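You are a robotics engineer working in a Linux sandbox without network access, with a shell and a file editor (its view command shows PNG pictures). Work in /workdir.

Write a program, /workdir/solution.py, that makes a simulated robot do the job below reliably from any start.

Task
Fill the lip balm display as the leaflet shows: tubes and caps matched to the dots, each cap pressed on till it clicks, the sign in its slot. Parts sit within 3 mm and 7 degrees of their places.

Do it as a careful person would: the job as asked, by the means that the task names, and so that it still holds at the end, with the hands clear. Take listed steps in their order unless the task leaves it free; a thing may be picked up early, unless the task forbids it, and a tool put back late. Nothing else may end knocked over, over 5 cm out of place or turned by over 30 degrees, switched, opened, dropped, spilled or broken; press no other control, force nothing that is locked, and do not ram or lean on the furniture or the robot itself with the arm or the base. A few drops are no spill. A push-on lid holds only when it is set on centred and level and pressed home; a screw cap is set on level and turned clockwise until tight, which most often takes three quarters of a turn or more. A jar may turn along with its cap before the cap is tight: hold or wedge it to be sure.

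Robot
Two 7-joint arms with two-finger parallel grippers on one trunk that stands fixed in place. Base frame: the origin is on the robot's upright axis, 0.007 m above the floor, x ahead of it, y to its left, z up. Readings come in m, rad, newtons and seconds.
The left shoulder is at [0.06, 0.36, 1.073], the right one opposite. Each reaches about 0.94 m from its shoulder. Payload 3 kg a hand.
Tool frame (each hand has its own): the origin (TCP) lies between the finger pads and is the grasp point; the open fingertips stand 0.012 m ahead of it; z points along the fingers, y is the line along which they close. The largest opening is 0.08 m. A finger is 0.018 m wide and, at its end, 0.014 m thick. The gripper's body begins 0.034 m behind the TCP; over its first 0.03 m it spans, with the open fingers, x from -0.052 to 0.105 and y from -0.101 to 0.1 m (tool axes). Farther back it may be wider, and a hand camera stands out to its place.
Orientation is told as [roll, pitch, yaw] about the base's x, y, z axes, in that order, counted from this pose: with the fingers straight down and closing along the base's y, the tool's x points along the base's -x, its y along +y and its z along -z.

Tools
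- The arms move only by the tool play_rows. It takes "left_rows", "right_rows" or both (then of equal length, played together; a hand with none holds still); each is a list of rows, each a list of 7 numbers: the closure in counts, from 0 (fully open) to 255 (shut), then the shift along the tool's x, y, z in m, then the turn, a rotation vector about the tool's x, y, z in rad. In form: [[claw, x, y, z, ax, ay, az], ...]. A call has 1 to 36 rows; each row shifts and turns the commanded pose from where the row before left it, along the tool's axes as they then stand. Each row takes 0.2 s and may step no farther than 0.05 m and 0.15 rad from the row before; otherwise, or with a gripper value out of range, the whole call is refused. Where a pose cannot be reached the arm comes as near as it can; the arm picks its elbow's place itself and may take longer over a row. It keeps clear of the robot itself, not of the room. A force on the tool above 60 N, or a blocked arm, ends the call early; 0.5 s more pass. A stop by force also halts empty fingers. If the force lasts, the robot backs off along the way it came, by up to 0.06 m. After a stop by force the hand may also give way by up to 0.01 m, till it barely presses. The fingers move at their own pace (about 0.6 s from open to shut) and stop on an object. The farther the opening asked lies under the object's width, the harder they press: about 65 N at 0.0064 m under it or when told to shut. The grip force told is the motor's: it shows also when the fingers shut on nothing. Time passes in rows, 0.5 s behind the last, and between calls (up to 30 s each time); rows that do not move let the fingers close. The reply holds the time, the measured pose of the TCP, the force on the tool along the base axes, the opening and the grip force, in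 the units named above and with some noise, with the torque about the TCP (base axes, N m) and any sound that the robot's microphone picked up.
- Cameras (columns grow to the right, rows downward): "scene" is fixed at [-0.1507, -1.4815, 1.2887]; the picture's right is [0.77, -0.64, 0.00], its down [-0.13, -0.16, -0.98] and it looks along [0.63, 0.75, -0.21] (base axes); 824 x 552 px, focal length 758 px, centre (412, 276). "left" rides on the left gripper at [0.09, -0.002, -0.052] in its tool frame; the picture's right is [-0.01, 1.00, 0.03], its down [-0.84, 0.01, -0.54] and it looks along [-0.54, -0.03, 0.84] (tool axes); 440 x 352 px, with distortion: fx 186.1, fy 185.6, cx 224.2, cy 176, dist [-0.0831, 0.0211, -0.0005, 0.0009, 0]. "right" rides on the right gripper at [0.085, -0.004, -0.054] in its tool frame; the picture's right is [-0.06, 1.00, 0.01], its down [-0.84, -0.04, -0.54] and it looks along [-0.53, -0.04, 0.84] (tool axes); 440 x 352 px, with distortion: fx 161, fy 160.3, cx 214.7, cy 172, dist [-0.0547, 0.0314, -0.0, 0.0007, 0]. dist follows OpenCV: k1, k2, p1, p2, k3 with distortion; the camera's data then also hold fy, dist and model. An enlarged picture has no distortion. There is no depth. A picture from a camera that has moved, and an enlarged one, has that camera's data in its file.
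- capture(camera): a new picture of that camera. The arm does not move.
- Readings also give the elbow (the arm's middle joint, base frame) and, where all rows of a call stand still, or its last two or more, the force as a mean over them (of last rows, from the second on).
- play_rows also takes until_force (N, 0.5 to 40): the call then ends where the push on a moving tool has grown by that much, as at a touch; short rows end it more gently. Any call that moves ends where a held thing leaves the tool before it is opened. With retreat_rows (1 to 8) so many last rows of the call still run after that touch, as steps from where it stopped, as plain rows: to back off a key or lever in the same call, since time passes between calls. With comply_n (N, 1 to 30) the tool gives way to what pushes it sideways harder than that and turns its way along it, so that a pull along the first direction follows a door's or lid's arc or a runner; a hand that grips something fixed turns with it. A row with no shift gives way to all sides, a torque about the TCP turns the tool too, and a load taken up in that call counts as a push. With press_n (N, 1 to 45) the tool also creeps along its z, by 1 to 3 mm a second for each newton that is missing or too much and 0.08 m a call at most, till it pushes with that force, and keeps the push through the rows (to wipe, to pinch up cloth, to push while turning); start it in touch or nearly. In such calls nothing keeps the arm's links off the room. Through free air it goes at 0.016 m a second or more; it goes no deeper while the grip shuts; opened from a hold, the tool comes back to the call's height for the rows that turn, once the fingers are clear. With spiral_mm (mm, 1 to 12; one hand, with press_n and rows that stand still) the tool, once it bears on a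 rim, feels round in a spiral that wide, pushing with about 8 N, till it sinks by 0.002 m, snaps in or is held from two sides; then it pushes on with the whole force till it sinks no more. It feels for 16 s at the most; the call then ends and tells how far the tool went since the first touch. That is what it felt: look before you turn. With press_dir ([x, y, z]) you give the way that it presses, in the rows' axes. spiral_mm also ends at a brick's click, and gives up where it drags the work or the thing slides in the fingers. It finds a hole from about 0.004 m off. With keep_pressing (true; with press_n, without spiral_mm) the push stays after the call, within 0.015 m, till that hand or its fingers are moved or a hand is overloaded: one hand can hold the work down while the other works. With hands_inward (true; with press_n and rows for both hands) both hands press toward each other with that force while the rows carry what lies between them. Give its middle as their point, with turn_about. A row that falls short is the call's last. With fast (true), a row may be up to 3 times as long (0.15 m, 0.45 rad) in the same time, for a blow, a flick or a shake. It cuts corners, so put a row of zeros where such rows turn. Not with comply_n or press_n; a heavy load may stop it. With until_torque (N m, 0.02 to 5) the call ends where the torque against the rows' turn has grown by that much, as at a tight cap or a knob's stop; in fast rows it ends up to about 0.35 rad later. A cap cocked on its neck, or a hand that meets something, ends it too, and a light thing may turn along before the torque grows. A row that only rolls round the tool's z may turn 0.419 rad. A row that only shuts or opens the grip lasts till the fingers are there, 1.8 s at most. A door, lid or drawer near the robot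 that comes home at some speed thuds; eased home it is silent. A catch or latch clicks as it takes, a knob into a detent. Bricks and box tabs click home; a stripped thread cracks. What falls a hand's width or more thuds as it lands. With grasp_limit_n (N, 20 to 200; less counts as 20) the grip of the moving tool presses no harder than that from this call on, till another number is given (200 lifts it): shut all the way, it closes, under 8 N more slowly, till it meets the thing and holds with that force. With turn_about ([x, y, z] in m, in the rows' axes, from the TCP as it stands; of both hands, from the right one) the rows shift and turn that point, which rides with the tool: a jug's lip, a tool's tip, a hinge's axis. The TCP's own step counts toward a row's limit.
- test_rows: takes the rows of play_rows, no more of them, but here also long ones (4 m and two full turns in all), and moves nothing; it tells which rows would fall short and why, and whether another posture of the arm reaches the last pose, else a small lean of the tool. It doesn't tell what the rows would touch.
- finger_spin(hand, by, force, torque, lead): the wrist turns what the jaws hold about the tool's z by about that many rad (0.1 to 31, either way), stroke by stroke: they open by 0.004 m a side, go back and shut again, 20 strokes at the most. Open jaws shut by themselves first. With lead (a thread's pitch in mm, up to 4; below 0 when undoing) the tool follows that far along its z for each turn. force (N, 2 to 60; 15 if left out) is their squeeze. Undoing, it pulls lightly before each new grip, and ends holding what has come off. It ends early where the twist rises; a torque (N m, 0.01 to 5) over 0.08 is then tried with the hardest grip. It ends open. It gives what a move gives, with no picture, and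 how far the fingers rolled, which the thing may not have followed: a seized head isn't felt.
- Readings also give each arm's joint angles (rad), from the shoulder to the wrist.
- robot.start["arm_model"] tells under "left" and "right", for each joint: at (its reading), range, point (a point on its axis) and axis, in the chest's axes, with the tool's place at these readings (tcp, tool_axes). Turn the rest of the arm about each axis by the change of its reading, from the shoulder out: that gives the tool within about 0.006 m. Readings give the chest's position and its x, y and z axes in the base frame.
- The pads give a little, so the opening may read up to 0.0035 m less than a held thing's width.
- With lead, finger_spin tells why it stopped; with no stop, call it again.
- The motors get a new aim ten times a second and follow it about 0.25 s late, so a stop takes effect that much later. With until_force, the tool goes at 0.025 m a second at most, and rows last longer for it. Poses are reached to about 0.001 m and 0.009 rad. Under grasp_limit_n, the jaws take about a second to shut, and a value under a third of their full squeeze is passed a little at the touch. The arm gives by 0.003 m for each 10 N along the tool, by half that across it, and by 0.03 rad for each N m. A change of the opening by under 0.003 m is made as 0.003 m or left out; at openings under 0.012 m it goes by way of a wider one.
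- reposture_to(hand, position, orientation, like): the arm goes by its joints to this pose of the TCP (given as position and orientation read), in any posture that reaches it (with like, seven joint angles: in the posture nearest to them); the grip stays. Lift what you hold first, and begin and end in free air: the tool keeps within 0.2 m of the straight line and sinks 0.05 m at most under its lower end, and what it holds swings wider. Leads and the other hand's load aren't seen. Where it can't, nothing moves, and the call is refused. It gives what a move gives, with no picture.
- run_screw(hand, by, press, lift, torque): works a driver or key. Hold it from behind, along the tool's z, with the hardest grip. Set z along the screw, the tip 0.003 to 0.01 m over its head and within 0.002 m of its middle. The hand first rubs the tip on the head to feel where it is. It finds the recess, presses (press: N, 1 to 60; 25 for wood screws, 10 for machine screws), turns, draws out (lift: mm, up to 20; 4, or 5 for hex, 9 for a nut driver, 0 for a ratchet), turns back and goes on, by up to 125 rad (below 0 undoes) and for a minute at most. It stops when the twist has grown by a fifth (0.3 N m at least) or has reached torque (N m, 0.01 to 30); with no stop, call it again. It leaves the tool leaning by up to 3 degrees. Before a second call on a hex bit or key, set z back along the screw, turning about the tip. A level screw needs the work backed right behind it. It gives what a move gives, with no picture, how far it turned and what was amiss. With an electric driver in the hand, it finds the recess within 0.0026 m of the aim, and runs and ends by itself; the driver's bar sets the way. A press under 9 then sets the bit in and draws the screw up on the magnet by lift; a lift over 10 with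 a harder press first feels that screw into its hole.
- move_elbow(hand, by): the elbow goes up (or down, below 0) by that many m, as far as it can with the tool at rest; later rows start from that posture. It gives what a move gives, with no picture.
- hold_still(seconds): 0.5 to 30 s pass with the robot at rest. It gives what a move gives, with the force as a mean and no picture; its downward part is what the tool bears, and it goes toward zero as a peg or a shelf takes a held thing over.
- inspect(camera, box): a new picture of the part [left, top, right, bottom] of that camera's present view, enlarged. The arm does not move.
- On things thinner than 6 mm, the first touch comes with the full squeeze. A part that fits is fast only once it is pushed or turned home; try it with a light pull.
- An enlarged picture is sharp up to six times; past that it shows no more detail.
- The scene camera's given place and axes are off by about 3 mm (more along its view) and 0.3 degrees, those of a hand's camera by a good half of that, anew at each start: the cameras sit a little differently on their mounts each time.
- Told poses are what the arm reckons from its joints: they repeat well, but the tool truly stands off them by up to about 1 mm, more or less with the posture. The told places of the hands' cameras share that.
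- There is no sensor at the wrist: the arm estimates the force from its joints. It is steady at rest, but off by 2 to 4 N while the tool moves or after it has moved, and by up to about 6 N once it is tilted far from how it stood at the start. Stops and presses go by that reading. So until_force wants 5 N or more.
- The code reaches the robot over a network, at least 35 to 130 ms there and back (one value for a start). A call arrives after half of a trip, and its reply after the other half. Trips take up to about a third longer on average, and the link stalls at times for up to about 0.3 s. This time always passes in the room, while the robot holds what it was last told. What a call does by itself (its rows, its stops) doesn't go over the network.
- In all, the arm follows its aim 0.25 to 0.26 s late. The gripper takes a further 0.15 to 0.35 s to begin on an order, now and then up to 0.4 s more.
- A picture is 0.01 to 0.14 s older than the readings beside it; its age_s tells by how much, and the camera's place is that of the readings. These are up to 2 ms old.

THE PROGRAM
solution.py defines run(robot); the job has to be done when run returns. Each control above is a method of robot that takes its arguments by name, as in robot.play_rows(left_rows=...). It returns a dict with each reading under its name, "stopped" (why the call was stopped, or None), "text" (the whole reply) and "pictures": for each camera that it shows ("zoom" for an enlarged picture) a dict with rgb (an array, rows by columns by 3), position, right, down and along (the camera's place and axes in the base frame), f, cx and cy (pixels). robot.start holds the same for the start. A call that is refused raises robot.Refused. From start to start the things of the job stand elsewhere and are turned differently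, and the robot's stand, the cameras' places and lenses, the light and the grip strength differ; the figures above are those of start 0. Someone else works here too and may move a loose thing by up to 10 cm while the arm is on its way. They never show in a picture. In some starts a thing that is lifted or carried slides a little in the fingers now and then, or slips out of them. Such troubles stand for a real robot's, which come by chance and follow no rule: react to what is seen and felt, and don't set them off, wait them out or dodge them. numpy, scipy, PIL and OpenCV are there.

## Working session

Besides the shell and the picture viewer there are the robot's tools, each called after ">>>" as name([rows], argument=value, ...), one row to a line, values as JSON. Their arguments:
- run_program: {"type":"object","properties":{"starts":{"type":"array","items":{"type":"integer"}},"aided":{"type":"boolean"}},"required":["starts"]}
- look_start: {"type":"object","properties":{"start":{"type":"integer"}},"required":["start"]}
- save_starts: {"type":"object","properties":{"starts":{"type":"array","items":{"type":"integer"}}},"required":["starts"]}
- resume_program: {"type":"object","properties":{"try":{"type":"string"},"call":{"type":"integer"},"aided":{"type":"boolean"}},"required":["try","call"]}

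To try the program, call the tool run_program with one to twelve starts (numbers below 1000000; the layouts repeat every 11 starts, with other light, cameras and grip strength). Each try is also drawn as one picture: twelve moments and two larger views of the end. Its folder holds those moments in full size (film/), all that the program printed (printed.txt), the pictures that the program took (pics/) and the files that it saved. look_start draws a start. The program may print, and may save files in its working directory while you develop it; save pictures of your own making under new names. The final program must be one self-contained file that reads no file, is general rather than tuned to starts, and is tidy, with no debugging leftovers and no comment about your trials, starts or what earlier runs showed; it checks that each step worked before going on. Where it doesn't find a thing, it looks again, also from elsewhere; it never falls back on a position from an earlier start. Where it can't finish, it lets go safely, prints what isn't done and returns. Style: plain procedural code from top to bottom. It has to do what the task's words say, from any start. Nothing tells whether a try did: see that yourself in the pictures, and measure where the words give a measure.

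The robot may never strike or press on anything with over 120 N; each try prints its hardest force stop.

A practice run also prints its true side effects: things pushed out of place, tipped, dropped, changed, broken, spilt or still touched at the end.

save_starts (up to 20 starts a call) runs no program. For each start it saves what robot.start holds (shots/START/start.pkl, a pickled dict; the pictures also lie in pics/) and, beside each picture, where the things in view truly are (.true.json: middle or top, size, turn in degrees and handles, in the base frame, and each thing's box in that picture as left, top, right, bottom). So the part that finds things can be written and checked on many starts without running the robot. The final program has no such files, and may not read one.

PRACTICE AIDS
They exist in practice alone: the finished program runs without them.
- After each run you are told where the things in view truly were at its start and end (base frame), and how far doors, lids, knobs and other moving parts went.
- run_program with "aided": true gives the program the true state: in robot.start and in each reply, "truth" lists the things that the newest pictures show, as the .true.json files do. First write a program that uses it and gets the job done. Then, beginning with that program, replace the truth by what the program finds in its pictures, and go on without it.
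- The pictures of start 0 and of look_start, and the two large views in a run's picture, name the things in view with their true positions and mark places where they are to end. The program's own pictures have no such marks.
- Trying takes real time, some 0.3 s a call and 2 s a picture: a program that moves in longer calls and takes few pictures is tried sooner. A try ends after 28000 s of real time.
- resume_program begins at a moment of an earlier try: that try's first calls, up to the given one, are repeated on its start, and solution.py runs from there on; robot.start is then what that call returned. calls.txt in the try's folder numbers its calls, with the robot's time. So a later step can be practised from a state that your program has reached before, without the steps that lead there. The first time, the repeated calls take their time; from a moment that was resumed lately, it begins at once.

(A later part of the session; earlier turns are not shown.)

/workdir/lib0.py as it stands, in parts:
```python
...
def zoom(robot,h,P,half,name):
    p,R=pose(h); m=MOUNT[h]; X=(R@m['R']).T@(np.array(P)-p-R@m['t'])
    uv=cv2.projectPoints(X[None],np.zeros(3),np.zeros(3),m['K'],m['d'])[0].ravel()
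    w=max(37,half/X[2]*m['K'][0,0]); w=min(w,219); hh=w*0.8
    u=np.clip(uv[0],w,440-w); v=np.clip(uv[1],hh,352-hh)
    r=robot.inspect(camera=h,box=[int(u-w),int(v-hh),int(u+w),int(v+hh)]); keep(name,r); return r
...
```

>>> run_program(starts=[111,100,89,67,56,45,34,23,12,92,103,99], aided=true)

```text
start 111: the program ran to its end; ended at 80 s after 55 calls; force stops 0; side effects: none; picture: runs/061_start111/film.png
truly, at the start (base frame, m): lip balm display stand middle [0.787, -0.039, 0.786], turned -98.0 degrees; open lip balm tube middle [0.794, 0.172, 0.789], turned 98.0 degrees; open lip balm tube middle [0.839, 0.158, 0.789], turned -33.0 degrees; open lip balm tube middle [0.757, 0.129, 0.789], turned 79.0 degrees; open lip balm tube middle [0.818, 0.133, 0.789], turned 124.0 degrees; open lip balm tube middle [0.829, 0.277, 0.789], turned -45.0 degrees; open lip balm tube middle [0.846, 0.187, 0.789], turned 54.0 degrees; open lip balm tube middle [0.782, 0.236, 0.789], turned -155.0 degrees; header sign middle [0.872, -0.28, 0.8], turned 86.0 degrees; lip balm cap middle [0.733, -0.292, 0.768], turned -12.0 degrees; lip balm cap middle [0.793, -0.263, 0.768], turned 147.0 degrees; lip balm cap middle [0.815, -0.284, 0.768], turned -39.0 degrees; lip balm cap middle [0.801, -0.331, 0.768], turned -44.0 degrees; lip balm cap middle [0.812, -0.215, 0.768], turned 47.0 degrees; lip balm cap middle [0.741, -0.205, 0.768], turned -52.0 degrees; lip balm cap middle [0.751, -0.338, 0.768], turned 105.0 degrees
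truly, at the end (base frame, m): lip balm display stand middle [0.788, -0.039, 0.786], turned -98.0 degrees; open lip balm tube middle [0.794, 0.172, 0.789], turned 98.0 degrees; open lip balm tube middle [0.839, 0.158, 0.789], turned -32.0 degrees; open lip balm tube middle [0.757, 0.129, 0.789], turned 79.0 degrees; open lip balm tube middle [0.818, 0.133, 0.789], turned 124.0 degrees; open lip balm tube middle [0.829, 0.277, 0.789], turned -45.0 degrees; open lip balm tube middle [0.846, 0.187, 0.789], turned 54.0 degrees; open lip balm tube middle [0.783, 0.236, 0.789], turned -155.0 degrees; header sign middle [0.83, -0.045, 0.839], turned 82.0 degrees; lip balm cap middle [0.734, -0.292, 0.768], turned -12.0 degrees; lip balm cap middle [0.794, -0.263, 0.768], turned 147.0 degrees; lip balm cap middle [0.816, -0.284, 0.768], turned -39.0 degrees; lip balm cap middle [0.802, -0.331, 0.768], turned -44.0 degrees; lip balm cap middle [0.813, -0.215, 0.768], turned 47.0 degrees; lip balm cap middle [0.742, -0.205, 0.768], turned -52.0 degrees; lip balm cap middle [0.752, -0.338, 0.768], turned 105.0 degrees
[80] The display is filled.

start 100: the program ran to its end; ended at 111 s after 76 calls; force stops 0; side effects: none; picture: runs/061_start100/film.png
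truly, at the start (base frame, m): lip balm display stand middle [0.787, -0.039, 0.786], turned -98.0 degrees; open lip balm tube middle [0.794, 0.172, 0.789], turned 98.0 degrees; open lip balm tube middle [0.839, 0.158, 0.789], turned -33.0 degrees; open lip balm tube middle [0.757, 0.129, 0.789], turned 79.0 degrees; open lip balm tube middle [0.818, 0.133, 0.789], turned 124.0 degrees; open lip balm tube middle [0.829, 0.277, 0.789], turned -45.0 degrees; open lip balm tube middle [0.846, 0.187, 0.789], turned 54.0 degrees; open lip balm tube middle [0.782, 0.236, 0.789], turned -155.0 degrees; header sign middle [0.872, -0.28, 0.8], turned 86.0 degrees; lip balm cap middle [0.733, -0.292, 0.768], turned -12.0 degrees; lip balm cap middle [0.793, -0.263, 0.768], turned 147.0 degrees; lip balm cap middle [0.815, -0.284, 0.768], turned -39.0 degrees; lip balm cap middle [0.801, -0.331, 0.768], turned -44.0 degrees; lip balm cap middle [0.812, -0.215, 0.768], turned 47.0 degrees; lip balm cap middle [0.741, -0.205, 0.768], turned -52.0 degrees; lip balm cap middle [0.751, -0.338, 0.768], turned 105.0 degrees
truly, at the end (base frame, m): lip balm display stand middle [0.789, -0.039, 0.786], turned -98.0 degrees; open lip balm tube middle [0.795, 0.172, 0.789], turned 98.0 degrees; open lip balm tube middle [0.84, 0.158, 0.789], turned -32.0 degrees; open lip balm tube middle [0.758, 0.129, 0.789], turned 79.0 degrees; open lip balm tube middle [0.819, 0.133, 0.789], turned 124.0 degrees; open lip balm tube middle [0.829, 0.277, 0.789], turned -45.0 degrees; open lip balm tube middle [0.847, 0.188, 0.789], turned 55.0 degrees; open lip balm tube middle [0.783, 0.236, 0.789], turned -155.0 degrees; header sign middle [0.831, -0.045, 0.839], turned 82.0 degrees; lip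 balm cap middle [0.736, -0.292, 0.768], turned -11.0 degrees; lip balm cap middle [0.796, -0.263, 0.768], turned 147.0 degrees; lip balm cap middle [0.818, -0.284, 0.768], turned -39.0 degrees; lip balm cap middle [0.803, -0.331, 0.768], turned -43.0 degrees; lip balm cap middle [0.814, -0.215, 0.768], turned 47.0 degrees; lip balm cap middle [0.744, -0.205, 0.768], turned -52.0 degrees; lip balm cap middle [0.753, -0.338, 0.768], turned 105.0 degrees
[34] Trouble: the sign is not under the hand
[111] The display is filled.

start 89: the program ran to its end; ended at 77 s after 54 calls; force stops 0; side effects: none; picture: runs/061_start89/film.png
truly, at the start (base frame, m): lip balm display stand middle [0.787, -0.039, 0.786], turned -98.0 degrees; open lip balm tube middle [0.794, 0.172, 0.789], turned 98.0 degrees; open lip balm tube middle [0.839, 0.158, 0.789], turned -33.0 degrees; open lip balm tube middle [0.757, 0.129, 0.789], turned 79.0 degrees; open lip balm tube middle [0.818, 0.133, 0.789], turned 124.0 degrees; open lip balm tube middle [0.829, 0.277, 0.789], turned -45.0 degrees; open lip balm tube middle [0.846, 0.187, 0.789], turned 54.0 degrees; open lip balm tube middle [0.782, 0.236, 0.789], turned -155.0 degrees; header sign middle [0.872, -0.28, 0.8], turned 86.0 degrees; lip balm cap middle [0.733, -0.292, 0.768], turned -12.0 degrees; lip balm cap middle [0.793, -0.263, 0.768], turned 147.0 degrees; lip balm cap middle [0.815, -0.284, 0.768], turned -39.0 degrees; lip balm cap middle [0.801, -0.331, 0.768], turned -44.0 degrees; lip balm cap middle [0.812, -0.215, 0.768], turned 47.0 degrees; lip balm cap middle [0.741, -0.205, 0.768], turned -52.0 degrees; lip balm cap middle [0.751, -0.338, 0.768], turned 105.0 degrees
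truly, at the end (base frame, m): lip balm display stand middle [0.79, -0.039, 0.786], turned -98.0 degrees; open lip balm tube middle [0.796, 0.172, 0.789], turned 98.0 degrees; open lip balm tube middle [0.84, 0.159, 0.789], turned -32.0 degrees; open lip balm tube middle [0.759, 0.129, 0.789], turned 79.0 degrees; open lip balm tube middle [0.819, 0.133, 0.789], turned 124.0 degrees; open lip balm tube middle [0.83, 0.278, 0.789], turned -45.0 degrees; open lip balm tube middle [0.847, 0.188, 0.789], turned 55.0 degrees; open lip balm tube middle [0.783, 0.236, 0.789], turned -154.0 degrees; header sign middle [0.835, -0.046, 0.839], turned 82.0 degrees; lip balm cap middle [0.737, -0.292, 0.768], turned -11.0 degrees; lip balm cap middle [0.797, -0.263, 0.768], turned 147.0 degrees; lip balm cap middle [0.82, -0.284, 0.768], turned -39.0 degrees; lip balm cap middle [0.805, -0.331, 0.768], turned -43.0 degrees; lip balm cap middle [0.816, -0.215, 0.768], turned 47.0 degrees; lip balm cap middle [0.745, -0.205, 0.768], turned -52.0 degrees; lip balm cap middle [0.755, -0.338, 0.768], turned 105.0 degrees
[77] The display is filled.

start 67: the program ran to its end; ended at 83 s after 55 calls; force stops 0; side effects: none; picture: runs/061_start67/film.png
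truly, at the start (base frame, m): lip balm display stand middle [0.787, -0.039, 0.786], turned -98.0 degrees; open lip balm tube middle [0.794, 0.172, 0.789], turned 98.0 degrees; open lip balm tube middle [0.839, 0.158, 0.789], turned -33.0 degrees; open lip balm tube middle [0.757, 0.129, 0.789], turned 79.0 degrees; open lip balm tube middle [0.818, 0.133, 0.789], turned 124.0 degrees; open lip balm tube middle [0.829, 0.277, 0.789], turned -45.0 degrees; open lip balm tube middle [0.846, 0.187, 0.789], turned 54.0 degrees; open lip balm tube middle [0.782, 0.236, 0.789], turned -155.0 degrees; header sign middle [0.872, -0.28, 0.8], turned 86.0 degrees; lip balm cap middle [0.733, -0.292, 0.768], turned -12.0 degrees; lip balm cap middle [0.793, -0.263, 0.768], turned 147.0 degrees; lip balm cap middle [0.815, -0.284, 0.768], turned -39.0 degrees; lip balm cap middle [0.801, -0.331, 0.768], turned -44.0 degrees; lip balm cap middle [0.812, -0.215, 0.768], turned 47.0 degrees; lip balm cap middle [0.741, -0.205, 0.768], turned -52.0 degrees; lip balm cap middle [0.751, -0.338, 0.768], turned 105.0 degrees
truly, at the end (base frame, m): lip balm display stand middle [0.787, -0.039, 0.786], turned -98.0 degrees; open lip balm tube middle [0.794, 0.172, 0.789], turned 98.0 degrees; open lip balm tube middle [0.839, 0.158, 0.789], turned -33.0 degrees; open lip balm tube middle [0.757, 0.129, 0.789], turned 79.0 degrees; open lip balm tube middle [0.818, 0.133, 0.789], turned 124.0 degrees; open lip balm tube middle [0.829, 0.277, 0.789], turned -45.0 degrees; open lip balm tube middle [0.846, 0.187, 0.789], turned 54.0 degrees; open lip balm tube middle [0.782, 0.236, 0.789], turned -155.0 degrees; header sign middle [0.831, -0.046, 0.839], turned 82.0 degrees; lip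 balm cap middle [0.733, -0.292, 0.768], turned -12.0 degrees; lip balm cap middle [0.793, -0.263, 0.768], turned 147.0 degrees; lip balm cap middle [0.815, -0.284, 0.768], turned -39.0 degrees; lip balm cap middle [0.801, -0.331, 0.768], turned -44.0 degrees; lip balm cap middle [0.812, -0.215, 0.768], turned 47.0 degrees; lip balm cap middle [0.741, -0.205, 0.768], turned -52.0 degrees; lip balm cap middle [0.751, -0.338, 0.768], turned 105.0 degrees
[83] The display is filled.

start 56: the program ran to its end; ended at 83 s after 56 calls; force stops 0; side effects: none; picture: runs/061_start56/film.png
truly, at the start (base frame, m): lip balm display stand middle [0.787, -0.039, 0.786], turned -98.0 degrees; open lip balm tube middle [0.794, 0.172, 0.789], turned 98.0 degrees; open lip balm tube middle [0.839, 0.158, 0.789], turned -33.0 degrees; open lip balm tube middle [0.757, 0.129, 0.789], turned 79.0 degrees; open lip balm tube middle [0.818, 0.133, 0.789], turned 124.0 degrees; open lip balm tube middle [0.829, 0.277, 0.789], turned -45.0 degrees; open lip balm tube middle [0.846, 0.187, 0.789], turned 54.0 degrees; open lip balm tube middle [0.782, 0.236, 0.789], turned -155.0 degrees; header sign middle [0.872, -0.28, 0.8], turned 86.0 degrees; lip balm cap middle [0.733, -0.292, 0.768], turned -12.0 degrees; lip balm cap middle [0.793, -0.263, 0.768], turned 147.0 degrees; lip balm cap middle [0.815, -0.284, 0.768], turned -39.0 degrees; lip balm cap middle [0.801, -0.331, 0.768], turned -44.0 degrees; lip balm cap middle [0.812, -0.215, 0.768], turned 47.0 degrees; lip balm cap middle [0.741, -0.205, 0.768], turned -52.0 degrees; lip balm cap middle [0.751, -0.338, 0.768], turned 105.0 degrees
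truly, at the end (base frame, m): lip balm display stand middle [0.787, -0.039, 0.786], turned -98.0 degrees; open lip balm tube middle [0.794, 0.172, 0.789], turned 98.0 degrees; open lip balm tube middle [0.839, 0.158, 0.789], turned -33.0 degrees; open lip balm tube middle [0.757, 0.129, 0.789], turned 79.0 degrees; open lip balm tube middle [0.818, 0.133, 0.789], turned 124.0 degrees; open lip balm tube middle [0.829, 0.277, 0.789], turned -45.0 degrees; open lip balm tube middle [0.846, 0.187, 0.789], turned 54.0 degrees; open lip balm tube middle [0.782, 0.236, 0.789], turned -155.0 degrees; header sign middle [0.833, -0.046, 0.839], turned 82.0 degrees; lip balm cap middle [0.733, -0.292, 0.768], turned -12.0 degrees; lip balm cap middle [0.793, -0.263, 0.768], turned 147.0 degrees; lip balm cap middle [0.815, -0.284, 0.768], turned -39.0 degrees; lip balm cap middle [0.801, -0.331, 0.768], turned -44.0 degrees; lip balm cap middle [0.812, -0.215, 0.768], turned 47.0 degrees; lip balm cap middle [0.741, -0.205, 0.768], turned -52.0 degrees; lip balm cap middle [0.751, -0.338, 0.768], turned 105.0 degrees
[83] The display is filled.

start 45: the program ran to its end; ended at 82 s after 54 calls; force stops 0; side effects: none; picture: runs/061_start45/film.png
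truly, at the start (base frame, m): lip balm display stand middle [0.787, -0.038, 0.786], turned -98.0 degrees; open lip balm tube middle [0.794, 0.173, 0.789], turned 98.0 degrees; open lip balm tube middle [0.839, 0.159, 0.789], turned -33.0 degrees; open lip balm tube middle [0.757, 0.13, 0.789], turned 79.0 degrees; open lip balm tube middle [0.818, 0.133, 0.789], turned 124.0 degrees; open lip balm tube middle [0.829, 0.278, 0.789], turned -45.0 degrees; open lip balm tube middle [0.846, 0.188, 0.789], turned 54.0 degrees; open lip balm tube middle [0.782, 0.236, 0.789], turned -155.0 degrees; header sign middle [0.872, -0.28, 0.8], turned 86.0 degrees; lip balm cap middle [0.733, -0.292, 0.768], turned -12.0 degrees; lip balm cap middle [0.793, -0.263, 0.768], turned 147.0 degrees; lip balm cap middle [0.815, -0.284, 0.768], turned -39.0 degrees; lip balm cap middle [0.801, -0.33, 0.768], turned -44.0 degrees; lip balm cap middle [0.812, -0.215, 0.768], turned 47.0 degrees; lip balm cap middle [0.741, -0.205, 0.768], turned -52.0 degrees; lip balm cap middle [0.751, -0.337, 0.768], turned 105.0 degrees
truly, at the end (base frame, m): lip balm display stand middle [0.787, -0.038, 0.786], turned -98.0 degrees; open lip balm tube middle [0.794, 0.173, 0.789], turned 98.0 degrees; open lip balm tube middle [0.839, 0.159, 0.789], turned -33.0 degrees; open lip balm tube middle [0.757, 0.13, 0.789], turned 79.0 degrees; open lip balm tube middle [0.818, 0.133, 0.789], turned 124.0 degrees; open lip balm tube middle [0.829, 0.278, 0.789], turned -45.0 degrees; open lip balm tube middle [0.846, 0.188, 0.789], turned 54.0 degrees; open lip balm tube middle [0.782, 0.236, 0.789], turned -155.0 degrees; header sign middle [0.832, -0.045, 0.839], turned 82.0 degrees; lip balm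 cap middle [0.733, -0.292, 0.768], turned -12.0 degrees; lip balm cap middle [0.793, -0.263, 0.768], turned 147.0 degrees; lip balm cap middle [0.816, -0.284, 0.768], turned -39.0 degrees; lip balm cap middle [0.801, -0.33, 0.768], turned -44.0 degrees; lip balm cap middle [0.812, -0.215, 0.768], turned 47.0 degrees; lip balm cap middle [0.742, -0.205, 0.768], turned -52.0 degrees; lip balm cap middle [0.751, -0.337, 0.768], turned 105.0 degrees
[82] The display is filled.

start 34: the program ran to its end; ended at 76 s after 54 calls; force stops 0; side effects: none; picture: runs/061_start34/film.png
truly, at the start (base frame, m): lip balm display stand middle [0.787, -0.038, 0.786], turned -98.0 degrees; open lip balm tube middle [0.794, 0.173, 0.789], turned 98.0 degrees; open lip balm tube middle [0.839, 0.159, 0.789], turned -33.0 degrees; open lip balm tube middle [0.757, 0.13, 0.789], turned 79.0 degrees; open lip balm tube middle [0.818, 0.133, 0.789], turned 124.0 degrees; open lip balm tube middle [0.829, 0.278, 0.789], turned -45.0 degrees; open lip balm tube middle [0.846, 0.188, 0.789], turned 54.0 degrees; open lip balm tube middle [0.782, 0.236, 0.789], turned -155.0 degrees; header sign middle [0.872, -0.28, 0.8], turned 86.0 degrees; lip balm cap middle [0.733, -0.292, 0.768], turned -12.0 degrees; lip balm cap middle [0.793, -0.263, 0.768], turned 147.0 degrees; lip balm cap middle [0.815, -0.284, 0.768], turned -39.0 degrees; lip balm cap middle [0.801, -0.33, 0.768], turned -44.0 degrees; lip balm cap middle [0.812, -0.215, 0.768], turned 47.0 degrees; lip balm cap middle [0.741, -0.205, 0.768], turned -52.0 degrees; lip balm cap middle [0.751, -0.337, 0.768], turned 105.0 degrees
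truly, at the end (base frame, m): lip balm display stand middle [0.787, -0.039, 0.786], turned -98.0 degrees; open lip balm tube middle [0.794, 0.173, 0.789], turned 98.0 degrees; open lip balm tube middle [0.839, 0.159, 0.789], turned -32.0 degrees; open lip balm tube middle [0.757, 0.13, 0.789], turned 79.0 degrees; open lip balm tube middle [0.818, 0.133, 0.789], turned 124.0 degrees; open lip balm tube middle [0.829, 0.278, 0.789], turned -45.0 degrees; open lip balm tube middle [0.846, 0.188, 0.789], turned 54.0 degrees; open lip balm tube middle [0.783, 0.236, 0.789], turned -155.0 degrees; header sign middle [0.834, -0.046, 0.839], turned 82.0 degrees; lip balm cap middle [0.734, -0.292, 0.768], turned -12.0 degrees; lip balm cap middle [0.794, -0.263, 0.768], turned 147.0 degrees; lip balm cap middle [0.816, -0.284, 0.768], turned -39.0 degrees; lip balm cap middle [0.802, -0.33, 0.768], turned -44.0 degrees; lip balm cap middle [0.813, -0.215, 0.768], turned 47.0 degrees; lip balm cap middle [0.742, -0.205, 0.768], turned -52.0 degrees; lip balm cap middle [0.752, -0.337, 0.768], turned 105.0 degrees
[76] The display is filled.

start 23: the program ran to its end; ended at 75 s after 53 calls; force stops 0; side effects: none; picture: runs/061_start23/film.png
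truly, at the start (base frame, m): lip balm display stand middle [0.787, -0.039, 0.786], turned -98.0 degrees; open lip balm tube middle [0.794, 0.172, 0.789], turned 98.0 degrees; open lip balm tube middle [0.839, 0.158, 0.789], turned -33.0 degrees; open lip balm tube middle [0.757, 0.129, 0.789], turned 79.0 degrees; open lip balm tube middle [0.818, 0.133, 0.789], turned 124.0 degrees; open lip balm tube middle [0.829, 0.277, 0.789], turned -45.0 degrees; open lip balm tube middle [0.846, 0.187, 0.789], turned 54.0 degrees; open lip balm tube middle [0.782, 0.236, 0.789], turned -155.0 degrees; header sign middle [0.872, -0.28, 0.8], turned 86.0 degrees; lip balm cap middle [0.733, -0.292, 0.768], turned -12.0 degrees; lip balm cap middle [0.793, -0.263, 0.768], turned 147.0 degrees; lip balm cap middle [0.815, -0.284, 0.768], turned -39.0 degrees; lip balm cap middle [0.801, -0.331, 0.768], turned -44.0 degrees; lip balm cap middle [0.812, -0.215, 0.768], turned 47.0 degrees; lip balm cap middle [0.741, -0.205, 0.768], turned -52.0 degrees; lip balm cap middle [0.751, -0.338, 0.768], turned 105.0 degrees
truly, at the end (base frame, m): lip balm display stand middle [0.787, -0.039, 0.786], turned -98.0 degrees; open lip balm tube middle [0.794, 0.172, 0.789], turned 98.0 degrees; open lip balm tube middle [0.839, 0.158, 0.789], turned -33.0 degrees; open lip balm tube middle [0.757, 0.129, 0.789], turned 79.0 degrees; open lip balm tube middle [0.818, 0.133, 0.789], turned 124.0 degrees; open lip balm tube middle [0.829, 0.277, 0.789], turned -45.0 degrees; open lip balm tube middle [0.846, 0.187, 0.789], turned 54.0 degrees; open lip balm tube middle [0.783, 0.236, 0.789], turned -155.0 degrees; header sign middle [0.83, -0.044, 0.839], turned 82.0 degrees; lip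 balm cap middle [0.734, -0.292, 0.768], turned -12.0 degrees; lip balm cap middle [0.794, -0.263, 0.768], turned 147.0 degrees; lip balm cap middle [0.816, -0.284, 0.768], turned -39.0 degrees; lip balm cap middle [0.801, -0.331, 0.768], turned -44.0 degrees; lip balm cap middle [0.812, -0.215, 0.768], turned 47.0 degrees; lip balm cap middle [0.742, -0.205, 0.768], turned -52.0 degrees; lip balm cap middle [0.751, -0.338, 0.768], turned 105.0 degrees
[75] The display is filled.

start 12: the program ran to its end; ended at 74 s after 53 calls; force stops 0; side effects: none; picture: runs/061_start12/film.png
truly, at the start (base frame, m): lip balm display stand middle [0.787, -0.038, 0.786], turned -98.0 degrees; open lip balm tube middle [0.794, 0.173, 0.789], turned 98.0 degrees; open lip balm tube middle [0.839, 0.159, 0.789], turned -33.0 degrees; open lip balm tube middle [0.757, 0.13, 0.789], turned 79.0 degrees; open lip balm tube middle [0.818, 0.133, 0.789], turned 124.0 degrees; open lip balm tube middle [0.829, 0.278, 0.789], turned -45.0 degrees; open lip balm tube middle [0.846, 0.188, 0.789], turned 54.0 degrees; open lip balm tube middle [0.782, 0.236, 0.789], turned -155.0 degrees; header sign middle [0.872, -0.28, 0.8], turned 86.0 degrees; lip balm cap middle [0.733, -0.292, 0.768], turned -12.0 degrees; lip balm cap middle [0.793, -0.263, 0.768], turned 147.0 degrees; lip balm cap middle [0.815, -0.284, 0.768], turned -39.0 degrees; lip balm cap middle [0.801, -0.33, 0.768], turned -44.0 degrees; lip balm cap middle [0.812, -0.215, 0.768], turned 47.0 degrees; lip balm cap middle [0.741, -0.205, 0.768], turned -52.0 degrees; lip balm cap middle [0.751, -0.337, 0.768], turned 105.0 degrees
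truly, at the end (base frame, m): lip balm display stand middle [0.787, -0.039, 0.786], turned -98.0 degrees; open lip balm tube middle [0.794, 0.173, 0.789], turned 98.0 degrees; open lip balm tube middle [0.839, 0.159, 0.789], turned -33.0 degrees; open lip balm tube middle [0.757, 0.13, 0.789], turned 79.0 degrees; open lip balm tube middle [0.817, 0.133, 0.789], turned 124.0 degrees; open lip balm tube middle [0.829, 0.278, 0.789], turned -45.0 degrees; open lip balm tube middle [0.846, 0.188, 0.789], turned 54.0 degrees; open lip balm tube middle [0.782, 0.236, 0.789], turned -155.0 degrees; header sign middle [0.832, -0.046, 0.839], turned 82.0 degrees; lip balm cap middle [0.733, -0.292, 0.768], turned -12.0 degrees; lip balm cap middle [0.793, -0.263, 0.768], turned 147.0 degrees; lip balm cap middle [0.815, -0.284, 0.768], turned -39.0 degrees; lip balm cap middle [0.801, -0.33, 0.768], turned -44.0 degrees; lip balm cap middle [0.812, -0.215, 0.768], turned 47.0 degrees; lip balm cap middle [0.741, -0.205, 0.768], turned -52.0 degrees; lip balm cap middle [0.75, -0.337, 0.768], turned 105.0 degrees
[74] The display is filled.

start 92: the program ran to its end; ended at 75 s after 53 calls; force stops 0; side effects: none; picture: runs/061_start92/film.png
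truly, at the start (base frame, m): lip balm display stand middle [0.789, -0.06, 0.768], turned -88.0 degrees; open lip balm tube middle [0.775, 0.137, 0.77], turned 13.0 degrees; open lip balm tube middle [0.836, 0.194, 0.77], turned -87.0 degrees; open lip balm tube middle [0.835, 0.127, 0.77], turned 104.0 degrees; open lip balm tube middle [0.791, 0.223, 0.77], turned 121.0 degrees; open lip balm tube middle [0.826, 0.099, 0.77], turned -141.0 degrees; open lip balm tube middle [0.846, 0.242, 0.77], turned 126.0 degrees; open lip balm tube middle [0.747, 0.11, 0.77], turned 33.0 degrees; header sign middle [0.851, -0.303, 0.781], turned 84.0 degrees; lip balm cap middle [0.784, -0.277, 0.75], turned 54.0 degrees; lip balm cap middle [0.774, -0.344, 0.75], turned -77.0 degrees; lip balm cap middle [0.73, -0.301, 0.75], turned -96.0 degrees; lip balm cap middle [0.737, -0.223, 0.75], turned -64.0 degrees; lip balm cap middle [0.724, -0.357, 0.75], turned 82.0 degrees; lip balm cap middle [0.783, -0.385, 0.75], turned 115.0 degrees; lip balm cap middle [0.807, -0.226, 0.75], turned 74.0 degrees
truly, at the end (base frame, m): lip balm display stand middle [0.789, -0.06, 0.768], turned -88.0 degrees; open lip balm tube middle [0.775, 0.137, 0.77], turned 13.0 degrees; open lip balm tube middle [0.836, 0.194, 0.77], turned -87.0 degrees; open lip balm tube middle [0.835, 0.127, 0.77], turned 104.0 degrees; open lip balm tube middle [0.791, 0.223, 0.77], turned 121.0 degrees; open lip balm tube middle [0.826, 0.099, 0.77], turned -141.0 degrees; open lip balm tube middle [0.846, 0.242, 0.77], turned 126.0 degrees; open lip balm tube middle [0.747, 0.11, 0.77], turned 33.0 degrees; header sign middle [0.835, -0.058, 0.819], turned 92.0 degrees; lip balm cap middle [0.784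, -0.277, 0.75], turned 54.0 degrees; lip balm cap middle [0.774, -0.344, 0.75], turned -77.0 degrees; lip balm cap middle [0.73, -0.301, 0.75], turned -96.0 degrees; lip balm cap middle [0.737, -0.223, 0.75], turned -64.0 degrees; lip balm cap middle [0.724, -0.357, 0.75], turned 82.0 degrees; lip balm cap middle [0.783, -0.385, 0.75], turned 115.0 degrees; lip balm cap middle [0.807, -0.226, 0.75], turned 74.0 degrees
[75] The display is filled.

start 103: the program ran to its end; ended at 76 s after 53 calls; force stops 0; side effects: none; picture: runs/061_start103/film.png
truly, at the start (base frame, m): lip balm display stand middle [0.789, -0.059, 0.768], turned -88.0 degrees; open lip balm tube middle [0.775, 0.138, 0.77], turned 13.0 degrees; open lip balm tube middle [0.836, 0.194, 0.77], turned -87.0 degrees; open lip balm tube middle [0.835, 0.128, 0.77], turned 104.0 degrees; open lip balm tube middle [0.791, 0.224, 0.77], turned 121.0 degrees; open lip balm tube middle [0.826, 0.099, 0.77], turned -141.0 degrees; open lip balm tube middle [0.846, 0.243, 0.77], turned 126.0 degrees; open lip balm tube middle [0.747, 0.11, 0.77], turned 33.0 degrees; header sign middle [0.851, -0.303, 0.781], turned 84.0 degrees; lip balm cap middle [0.784, -0.276, 0.75], turned 54.0 degrees; lip balm cap middle [0.774, -0.344, 0.75], turned -77.0 degrees; lip balm cap middle [0.73, -0.301, 0.75], turned -96.0 degrees; lip balm cap middle [0.737, -0.222, 0.75], turned -64.0 degrees; lip balm cap middle [0.724, -0.357, 0.75], turned 82.0 degrees; lip balm cap middle [0.783, -0.385, 0.75], turned 115.0 degrees; lip balm cap middle [0.807, -0.226, 0.75], turned 74.0 degrees
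truly, at the end (base frame, m): lip balm display stand middle [0.789, -0.059, 0.768], turned -88.0 degrees; open lip balm tube middle [0.775, 0.138, 0.77], turned 14.0 degrees; open lip balm tube middle [0.836, 0.194, 0.77], turned -87.0 degrees; open lip balm tube middle [0.836, 0.128, 0.77], turned 104.0 degrees; open lip balm tube middle [0.791, 0.224, 0.77], turned 121.0 degrees; open lip balm tube middle [0.826, 0.099, 0.77], turned -141.0 degrees; open lip balm tube middle [0.846, 0.243, 0.77], turned 126.0 degrees; open lip balm tube middle [0.747, 0.11, 0.77], turned 33.0 degrees; header sign middle [0.831, -0.057, 0.819], turned 92.0 degrees; lip balm cap middle [0.785, -0.276, 0.75], turned 54.0 degrees; lip balm cap middle [0.775, -0.344, 0.75], turned -77.0 degrees; lip balm cap middle [0.731, -0.301, 0.75], turned -96.0 degrees; lip balm cap middle [0.737, -0.222, 0.75], turned -64.0 degrees; lip balm cap middle [0.725, -0.357, 0.75], turned 82.0 degrees; lip balm cap middle [0.783, -0.385, 0.75], turned 115.0 degrees; lip balm cap middle [0.808, -0.226, 0.75], turned 74.0 degrees
[76] The display is filled.

start 99: the program ran to its end; ended at 72 s after 52 calls; force stops 0; side effects: none; picture: runs/061_start99/film.png
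truly, at the start (base frame, m): lip balm display stand middle [0.767, -0.03, 0.771], turned -112.0 degrees; open lip balm tube middle [0.774, 0.243, 0.773], turned -137.0 degrees; open lip balm tube middle [0.762, 0.142, 0.773], turned -21.0 degrees; open lip balm tube middle [0.752, 0.208, 0.773], turned -92.0 degrees; open lip balm tube middle [0.822, 0.182, 0.773], turned -41.0 degrees; open lip balm tube middle [0.851, 0.199, 0.773], turned 37.0 degrees; open lip balm tube middle [0.821, 0.138, 0.773], turned 179.0 degrees; open lip balm tube middle [0.846, 0.289, 0.773], turned -151.0 degrees; header sign middle [0.831, -0.288, 0.785], turned 85.0 degrees; lip balm cap middle [0.778, -0.326, 0.752], turned -119.0 degrees; lip balm cap middle [0.763, -0.206, 0.752], turned -35.0 degrees; lip balm cap middle [0.713, -0.217, 0.752], turned 14.0 degrees; lip balm cap middle [0.74, -0.354, 0.752], turned -17.0 degrees; lip balm cap middle [0.777, -0.243, 0.752], turned 148.0 degrees; lip balm cap middle [0.698, -0.308, 0.752], turned -150.0 degrees; lip balm cap middle [0.693, -0.27, 0.752], turned -51.0 degrees
truly, at the end (base frame, m): lip balm display stand middle [0.767, -0.03, 0.771], turned -112.0 degrees; open lip balm tube middle [0.774, 0.243, 0.773], turned -137.0 degrees; open lip balm tube middle [0.762, 0.142, 0.773], turned -21.0 degrees; open lip balm tube middle [0.752, 0.208, 0.773], turned -92.0 degrees; open lip balm tube middle [0.822, 0.182, 0.773], turned -41.0 degrees; open lip balm tube middle [0.851, 0.199, 0.773], turned 37.0 degrees; open lip balm tube middle [0.821, 0.138, 0.773], turned 179.0 degrees; open lip balm tube middle [0.846, 0.289, 0.773], turned -151.0 degrees; header sign middle [0.81, -0.048, 0.825], turned 68.0 degrees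; lip balm cap middle [0.778, -0.326, 0.752], turned -119.0 degrees; lip balm cap middle [0.763, -0.206, 0.752], turned -35.0 degrees; lip balm cap middle [0.713, -0.217, 0.752], turned 14.0 degrees; lip balm cap middle [0.74, -0.354, 0.752], turned -17.0 degrees; lip balm cap middle [0.777, -0.243, 0.752], turned 148.0 degrees; lip balm cap middle [0.698, -0.308, 0.752], turned -150.0 degrees; lip balm cap middle [0.693, -0.27, 0.752], turned -51.0 degrees
[72] The display is filled.
```

```bash
cd /workdir && for d in runs/061_*; do echo $d; grep -h "work_on>pick_sign " $d/moves.txt | sed 's/ q=.*//; s/work_on>pick_sign//'; done; cat runs/061_start100/log.txt | cut -c1-200 | head -16; ls runs/061_start100/pics | grep png | head -18 | tr '\n' ' '; python3 - <<'EOF'
import cv2,glob,numpy as np
ps=sorted(glob.glob('runs/061_start100/pics/*zoom.png'),key=lambda s:int(s.split('/')[-1].split('_')[0]))
cv2.imwrite('v/t.png',np.hstack([cv2.resize(cv2.imread(ps[i]),(440,352)) for i in (14,15,28,29)]))
EOF
```

```text
runs/061_start100
[77.7]  r at=[ 867.5 -328.6  847. ] miss=[ 2.1 -0.6  0.8] [ 0.1 -1.9  0.1] F=[ 0.  -0.1  0.6] T=[-0.02  0.27  0.03] w=2.3 g=23.8
runs/061_start103
[41.6]  r at=[ 845.6 -349.2  826.1] miss=[ 2.8 -0.8  1.1] [-0.  -0.1  0.1] F=[-0.3 -0.3 -1.2] T=[ 0.1  -0.01  0.02] w=2.4 g=26.3
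runs/061_start111
[43.8]  r at=[ 866.1 -327.8  847.9] miss=[ 2.  -0.1  0.4] [-0.2 -1.5  0. ] F=[ 0.3 -0.1  0.7] T=[-0.11  0.    0.08] w=2.4 g=19.8
runs/061_start12
[42.4]  r at=[ 863.8 -327.   847.1] miss=[ 1.4  0.6 -0.3] [ 0.  -0.1 -0. ] F=[ 1.6  0.  -0.4] T=[0.01 0.23 0.02] w=2.3 g=28.0
runs/061_start23
[41.7]  r at=[ 864.9 -328.6  847. ] miss=[0.31 0.35 0.45] [0.  0.1 0.1] F=[-0.8  0.9 -0.3] T=[ 0.07 -0.06 -0.19] w=2.2 g=29.0
runs/061_start34
[41.5]  r at=[ 865.2 -328.4  846.6] miss=[-1.  -0.2 -0.7] [-0.2  0.   0. ] F=[ 0.7  1.  -0.5] T=[-0.09  0.01 -0.2 ] w=2.2 g=28.4
runs/061_start45
[46.4]  r at=[ 868.5 -327.2  844.8] miss=[3.1 0.7 0.2] [-0.1  0.1  0. ] F=[ 1.9 -0.2  1.2] T=[0.09 0.37 0.17] w=2.4 g=19.9
runs/061_start56
[46.6]  r at=[ 864.  -328.2  846.3] miss=[1.7 0.2 0.3] [-0.3 -1.7 -0.6] F=[-2.8  1.6  0.6] T=[-0.09 -0.08 -0.12] w=2.4 g=23.5
runs/061_start67
[46.5]  r at=[ 866.5 -327.8  847. ] miss=[ 0.9 -0.4 -0.2] [-0.   0.1 -0.2] F=[-2.2  0.6  1.7] T=[-0.1  -0.27 -0.26] w=2.4 g=20.2
runs/061_start89
[43.1]  r at=[ 865.7 -328.5  848. ] miss=[ 2.  -1.   0.4] [-0.  -0.2  0.2] F=[ 3.9  0.2 -0.7] T=[-0.26  0.33 -0.03] w=2.3 g=20.6
runs/061_start92
[40.7]  r at=[ 840.2 -348.5  826.6] miss=[0.5 0.6 0.4] [ 0.1 -0.1  0.2] F=[-0.7  1.4 -1.3] T=[-0.14 -0.27 -0.12] w=2.2 g=20.6
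runs/061_start99
[42.5]  r at=[ 828.1 -313.4  832.9] miss=[ 0.5  0.7 -0.1] [-0.  -0.3 -0. ] F=[ 0.9 -1.2  0.4] T=[0.01 0.06 0.01] w=2.4 g=23.5
[2] calibrate_camera #0 left [-0.19  0.24 -2.14]
[7] calibrate_camera #1 right [-3.34  0.2   2.22]
[17] measure_kit #13 True [-1.21 -0.58 -0.06]
[17] find_things #13 0.71 views=12
[17] find_clutter #13 8
[17] survey #13 mat=0.7590 k=0.9430 stand=[784.94 -38.84 759.02] -8.3 loose=15 lying=[] errors=[(('sign', 'stripe'), 4.6), (('cap', 'pink'), 3.1)]
[17] plan_sign #13 cost=8.3 right p=[ 863.36 -328.17  828.4 ] spin=87 tilt=17 stretch=0.670 [-34.64   0.    78.45] slot=(np.float64(1.2093147847506014), 0.05235987755982989)
[34] Trouble: the sign is not under the hand
[51] find_things #27 0.72 views=12
[51] find_clutter #27 7
[51] survey #27 mat=0.7590 k=0.9430 stand=[784.87 -38.93 758.9 ] -8.2 loose=15 lying=[] errors=[(('sign', 'stripe'), 4.5), (('cap', 'green'), 3.1), (('cap', 'pink'), 3.1)]
[51] plan_sign #27 cost=8.5 right p=[ 863.64 -328.14  828.17] spin=87 tilt=17 stretch=0.670 [-34.64   0.    78.45] slot=(np.float64(1.206584844266265), 0.05235987755982989)
[78] pick_sign #29 [(0.0023, array([ 0. , -0.1,  0.6]))]
[88] measure_sign_in_hand #31 in_hand=[-35.6   0.   76.3] ang=-8.9 err=[ 0.36 -1.5   0.55] true tilt=3 mine=3.4
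[88] corner_depths #31 [-31.53 -34.21] at [-0.53  1.11 32.87] F=[ 1.5 -1.4  1. ]
[89] measure_sign_in_hand #33 in_hand=[-35.89   0.    76.47] ang=-8.9 err=[ 0.11 -1.31  0.12] true tilt=5 mine=5.0
000_left.png 000_right.png 000_scene.png 002_zoom.png 005_zoom.png 007_zoom.png 008_zoom.png 009_zoom.png 012_zoom.png 013_zoom.png 014_zoom.png 016_zoom.png 017_zoom.png 018_zoom.png 021_zoom.png 022_zoom.png 023_zoom.png 027_zoom.png 
```

View /workdir/v/t.png

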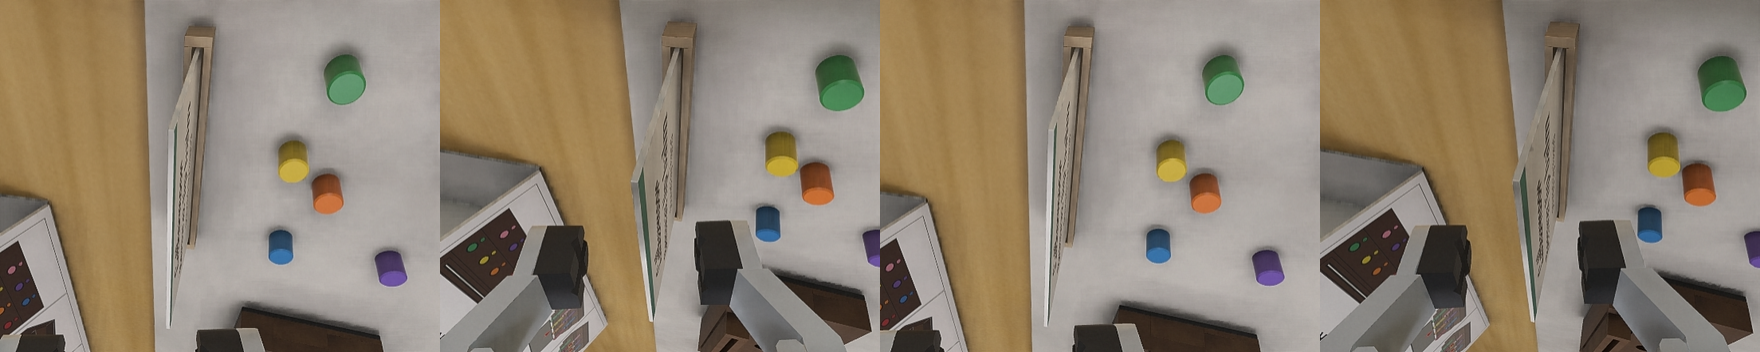

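```bash
cd /workdir; cat snap.py; cat t_signoff.py | head -30; sed -n '/^def shows_face/,/^def pad_outline/p' src/p4_vision.py; sed -n '/^def fit_pose/,$p' src/p4_vision.py; ls -d runs/*/snaps.pkl | wc -l
```

```text
"""load(run, i): restore world/arms at picture i of a debug run and return its view."""
import pickle,glob,json,copy,numpy as np,cv2,core as C
from off import draw,grid
np.set_printoptions(precision=2,suppress=True,linewidth=190)
_c={}
def run(r):
    d=(glob.glob(f'runs/{r}') or glob.glob(f'runs/{r}*'))[0]
    if d not in _c: _c[d]=pickle.load(open(d+'/snaps.pkl','rb')),sorted(glob.glob(d+'/pics/*_zoom.png'),key=lambda f:int(f.split('/')[-1].split('_')[0]))
    return _c[d]
def load(r,i):
    S,F=run(r); w,a,name,caller,clock=copy.deepcopy(S[i])
    C.world.clear();C.world.update(w);C.arms.clear();C.arms.update(a)
    p=json.load(open(F[i][:-4]+'.json')); p['rgb']=cv2.imread(F[i])[:,:,::-1].copy()
    return C.make_view(C.arms[name],p)
def callers(r): return [(i,s[2],s[3]) for i,s in enumerate(run(r)[0])]
import glob,pickle,numpy as np
np.set_printoptions(precision=2,suppress=True)
H=np.array([(10,66),(10,22),(10,-22),(10,-66),(-34,44),(-34,0),(-34,-44)],float)
rows=[]
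for f in sorted(glob.glob('runs/*/truths.pkl')):
    try: T=pickle.load(open(f,'rb'))[-1]
    except Exception: continue
    if not T: continue
    T=T['things'] if isinstance(T,dict) else T
    sg=[t for t in T if 'sign' in t['name']]; st=[t for t in T if 'stand' in t['name']]
    if not sg or not st: continue
    sg,st=sg[0],st[0]
    k=np.mean([st['size'][0]/0.18,sg['size'][0]/0.14]); a=np.radians(st['yaw']+90)
    R=np.array([[np.cos(a),-np.sin(a)],[np.sin(a),np.cos(a)]])
    d=(np.array(sg['centre'])-st['centre'])*1e3
    loc=d[:2]@R
    if abs(loc[0]-48*k)>8 or abs(d[2]-55.5*k)>3: continue
    # refine the stand frame from tubes and caps
    P=[np.array(t['centre'][:2])*1e3 for t in T if 'tube' in t['name'] or 'cap' in t['name']]
    c=np.array(st['centre'][:2])*1e3
    pairs=[(h*k,p) for p in P for h in H if np.linalg.norm(c+R@h*k-p)<3]+[(np.zeros(2),c)]
    if len(pairs)>8:
        A,B=(np.array(x) for x in zip(*pairs)); za,zb=A@[1,1j],B@[1,1j]
        w=np.sum((zb-zb.mean())*np.conj(za-za.mean())); w/=abs(w); o=zb.mean()-w*za.mean()
        z=(np.array(sg['centre'][:2])@[1e3,1e3j]-o)/w; loc2=np.array([z.real-48*k,z.imag])
    else: loc2=np.array([np.nan]*2)
    rows.append((sg['tilt'],loc[0]-48*k,loc[1],*loc2,k))
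    print(f.split('/')[1],sg['tilt'],f'k={k:.3f}',np.array([loc[0]-48*k,loc[1],d[2]-55.5*k]),loc2,f'{np.linalg.norm(loc2):.2f}')
r=np.array(rows)
for t in sorted(set(r[:,0])):
def shows_face(view, pose):
    """Whether the sign at this pose is seen from far enough round to show its green stripe."""
    return abs(unit(view["eye"] - placed(pose, (0, 0, SIGN_HEIGHT))) @ pose[1][:, 0]) > 0.3


def sign_outline(pose, view, face_on):
    """The sign's green stripe and its other edges, or, seen edge on, the sides of its bright top."""
    x, y, z = pose[1].T
    half, top, low = SIGN_HALF_LENGTH, SIGN_HEIGHT, SIGN_HEIGHT - SIGN_STRIPE
    if not face_on:
        return [line(*placed(pose, [(face, 3 - half, top), (face, half - 3, top)]), face * x, "light", 30)
                for face in (-SIGN_THICKNESS / 2, SIGN_THICKNESS / 2)]
    face = np.sign((view["eye"] - pose[0]) @ x) * SIGN_THICKNESS / 2
    levels = (top, z, "stripe", 24), (low, -z, "stripe", 24), (0, -z, "any", 8)
    strokes = [line(*placed(pose, [(face, 2 - half, level), (face, half - 2, level)]), *rest)
               for level, *rest in levels]
    for side in (-1, 1):
        for start, end, inside, count in ((low + 1.5, top - 1.5, "stripe", 6), (12, low - 2, "any", 14)):
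            ends = placed(pose, [(face, side * half, start), (face, side * half, end)])
            strokes.append(line(*ends, side * y, inside, count))
    return strokes


def outline_of(thing, pose, view, first_guess):
    """A tube's z runs from its foot, a cap's from its mouth, the sign's from its lower edge (x goes through it)."""
    kind, colour = thing
    if kind == "tube":
        return tube_outline(pose, view, colour)
    if kind == "cap":
        return round_outline(pose, view, CAP_RADIUS, 0, CAP_LENGTH, colour, (0, CAP_CHAMFER), 8)
    return sign_outline(pose, view, shows_face(view, first_guess)) if kind == "sign" else stand_outline(pose)
def fit_pose(views, thing, pose, shift, turning, search, pivot=(0, 0, 0)):
    """Refine a thing's pose.  shift is the expected error along the base axes, turning that about its own."""
    centre, hidden = placed(pose, pivot), hidden_test(thing, ("tube", thing[1]))
    inner = placed(pose, np.linspace(bounds_of(thing), bounds_of(thing).mean(axis=0), 3).reshape(-1, 3))
    views = [view for view in views if in_picture(view, project(view, inner)).any()]
    if not views:
        return pose, 0.0

    def adjusted(numbers):
        return shifted(turned_about(pose, centre, pose[1] @ numbers[3:]), numbers[:3])

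    spread = [*np.broadcast_to(shift, 3), *np.broadcast_to(turning, 3)]
    numbers, share, count = fit_outline(views, lambda n, view: outline_of(thing, adjusted(n), view, pose),
                                        spread, search, hidden)
    return adjusted(numbers), share if count >= 15 else 0.0


# ---------------------------------------------------------------- the shapes' outlines

def pad_outline(tool, width):
    """The pads' edges as the hand's own camera sees them."""
    strokes, x = [], PAD_HALF_WIDTH
    for side in (-1, 1):
        inner, short, outer = side * (width / 2 / MM + np.array([1.5, PAD_THICKNESS - 1, PAD_THICKNESS]))
        strokes += [line([x, outer, PAD_BACK + 1], [x, outer, PAD_FRONT - 3], [0, side, 0], "dark", 10),
                    line([-x, inner, PAD_BACK], [-x, short, PAD_BACK], [-1, 0, -1], "dark", 8),
                    line([x, inner, PAD_FRONT], [x, short, PAD_FRONT], [0, 0, 1], "dark", 8)]
    return [(tool[0] + points @ tool[1].T * MM, outward @ tool[1].T, inside, along @ tool[1].T)
            for points, outward, inside, along in strokes]


def stand_outline(pose):
    """The dots, the empty holes, the slot and the upper edges of the blocks."""
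    x, y, _ = pose[1].T
    circle = np.linspace(0, 2 * np.pi, 16, endpoint=False)
    strokes = []
    for colour, hole in HOLES.items():
        strokes.append(arc(placed(pose, hole) - size(DOT_AHEAD) * x, x, y, size(DOT_RADIUS), circle, colour))
        if ("tube", colour) not in world["done"]:
            strokes.append(arc(placed(pose, hole), x, y, size(HOLE_RADIUS), circle, "dark"))
    for (front, right, _), (back, left, top) in STAND_BLOCKS:
        ends = placed(pose, [(front, right + 5, top), (front, left - 5, top)])
        strokes.append(line(*ends, -x, "any", 12))
        for side in (left, right):
            ends = placed(pose, [(front + 3, side, top), (min(back - 3, front + 42), side, top)])
            strokes.append(line(*ends, y, "any", 5))
    for side in (-1, 1):
        edge, end = SLOT_X + side * SLOT_HALF_WIDTH, side * SLOT_HALF_LENGTH
        strokes.append(line(*placed(pose, [(edge, -68, SLOT_TOP), (edge, 68, SLOT_TOP)]), side * x, "dark", 12))
        ends = placed(pose, [(SLOT_X - 1.5, end, SLOT_TOP), (SLOT_X + 1.5, end, SLOT_TOP)])
        strokes.append(line(*ends, side * y, "dark", 3))
    return strokes


def round_outline(pose, view, radius, low, high, inside, chamfers, count):
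    """The silhouette of a cylinder that runs from low to high along the pose's z.

    chamfers tells how much each end's rim is cut back, or None to leave that end out.
    """
    axis = pose[1][:, 2]
    to_eye = view["eye"] - pose[0]
    facing = to_eye - axis * (to_eye @ axis)
    a, b = unit(facing), np.cross(axis, unit(facing))
    grazing = np.arccos(min(size(radius) / max(np.linalg.norm(facing), 1e-6), 1.0))
    strokes = []
    for side in (-1, 1):
        spoke = np.cos(grazing) * a + side * np.sin(grazing) * b
        foot = pose[0] + size(radius) * spoke
        strokes.append(line(foot + axis * size(low + 2), foot + axis * size(high - 2.5), spoke, inside, count))
    for cut, level, way in zip(chamfers, (low, high), (-1, 1)):
        if cut is not None:
            elevation = np.arctan2(way * (to_eye @ axis - size(level)), np.linalg.norm(facing))
            rim = (level - way * cut, radius) if abs(elevation) > 45 * DEG else (level, radius - cut)
            angles, shade = np.linspace(-1.0, 1.0, 11) + np.pi * (elevation > 0), inside
            if 0 < elevation < 30 * DEG:
                # At a low angle an end mirrors the room, so that its near rim shows as well as its far one.
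                angles, shade = np.r_[angles[::2], angles[1::2] + np.pi], "any"
            strokes.append(arc(pose[0] + axis * size(rim[0]), a, b, size(rim[1]), angles, shade, way * axis))
    return strokes


def tube_outline(pose, view, colour):
    axis = pose[1][:, 2]
    facing = unit(np.cross(np.cross(axis, view["eye"] - pose[0]), axis))
    collar = arc(placed(pose, (0, 0, TUBE_BODY)), facing, np.cross(axis, facing), size(NECK_RADIUS),
                 np.linspace(-0.9, 0.9, 11), colour, axis)
    body = round_outline(pose, view, TUBE_RADIUS, 0, TUBE_BODY, colour, (FOOT_CHAMFER, None), 14)
    neck = round_outline(pose, view, NECK_RADIUS, TUBE_BODY + 2, TUBE_LENGTH, "any", (None, NECK_CHAMFER), 5)
    return body + [collar] + neck


def shows_face(view, pose):
    """Whether the sign at this pose is seen from far enough round to show its green stripe."""
    return abs(unit(view["eye"] - placed(pose, (0, 0, SIGN_HEIGHT))) @ pose[1][:, 0]) > 0.3


def sign_outline(pose, view, face_on):
    """The sign's green stripe and its other edges, or, seen edge on, the sides of its bright top."""
    x, y, z = pose[1].T
    half, top, low = SIGN_HALF_LENGTH, SIGN_HEIGHT, SIGN_HEIGHT - SIGN_STRIPE
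    if not face_on:
        return [line(*placed(pose, [(face, 3 - half, top), (face, half - 3, top)]), face * x, "light", 30)
                for face in (-SIGN_THICKNESS / 2, SIGN_THICKNESS / 2)]
    face = np.sign((view["eye"] - pose[0]) @ x) * SIGN_THICKNESS / 2
    levels = (top, z, "stripe", 24), (low, -z, "stripe", 24), (0, -z, "any", 8)
    strokes = [line(*placed(pose, [(face, 2 - half, level), (face, half - 2, level)]), *rest)
               for level, *rest in levels]
    for side in (-1, 1):
        for start, end, inside, count in ((low + 1.5, top - 1.5, "stripe", 6), (12, low - 2, "any", 14)):
            ends = placed(pose, [(face, side * half, start), (face, side * half, end)])
            strokes.append(line(*ends, side * y, inside, count))
    return strokes


def outline_of(thing, pose, view, first_guess):
    """A tube's z runs from its foot, a cap's from its mouth, the sign's from its lower edge (x goes through it)."""
    kind, colour = thing
    if kind == "tube":
        return tube_outline(pose, view, colour)
    if kind == "cap":
        return round_outline(pose, view, CAP_RADIUS, 0, CAP_LENGTH, colour, (0, CAP_CHAMFER), 8)
    return sign_outline(pose, view, shows_face(view, first_guess)) if kind == "sign" else stand_outline(pose)
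149
```

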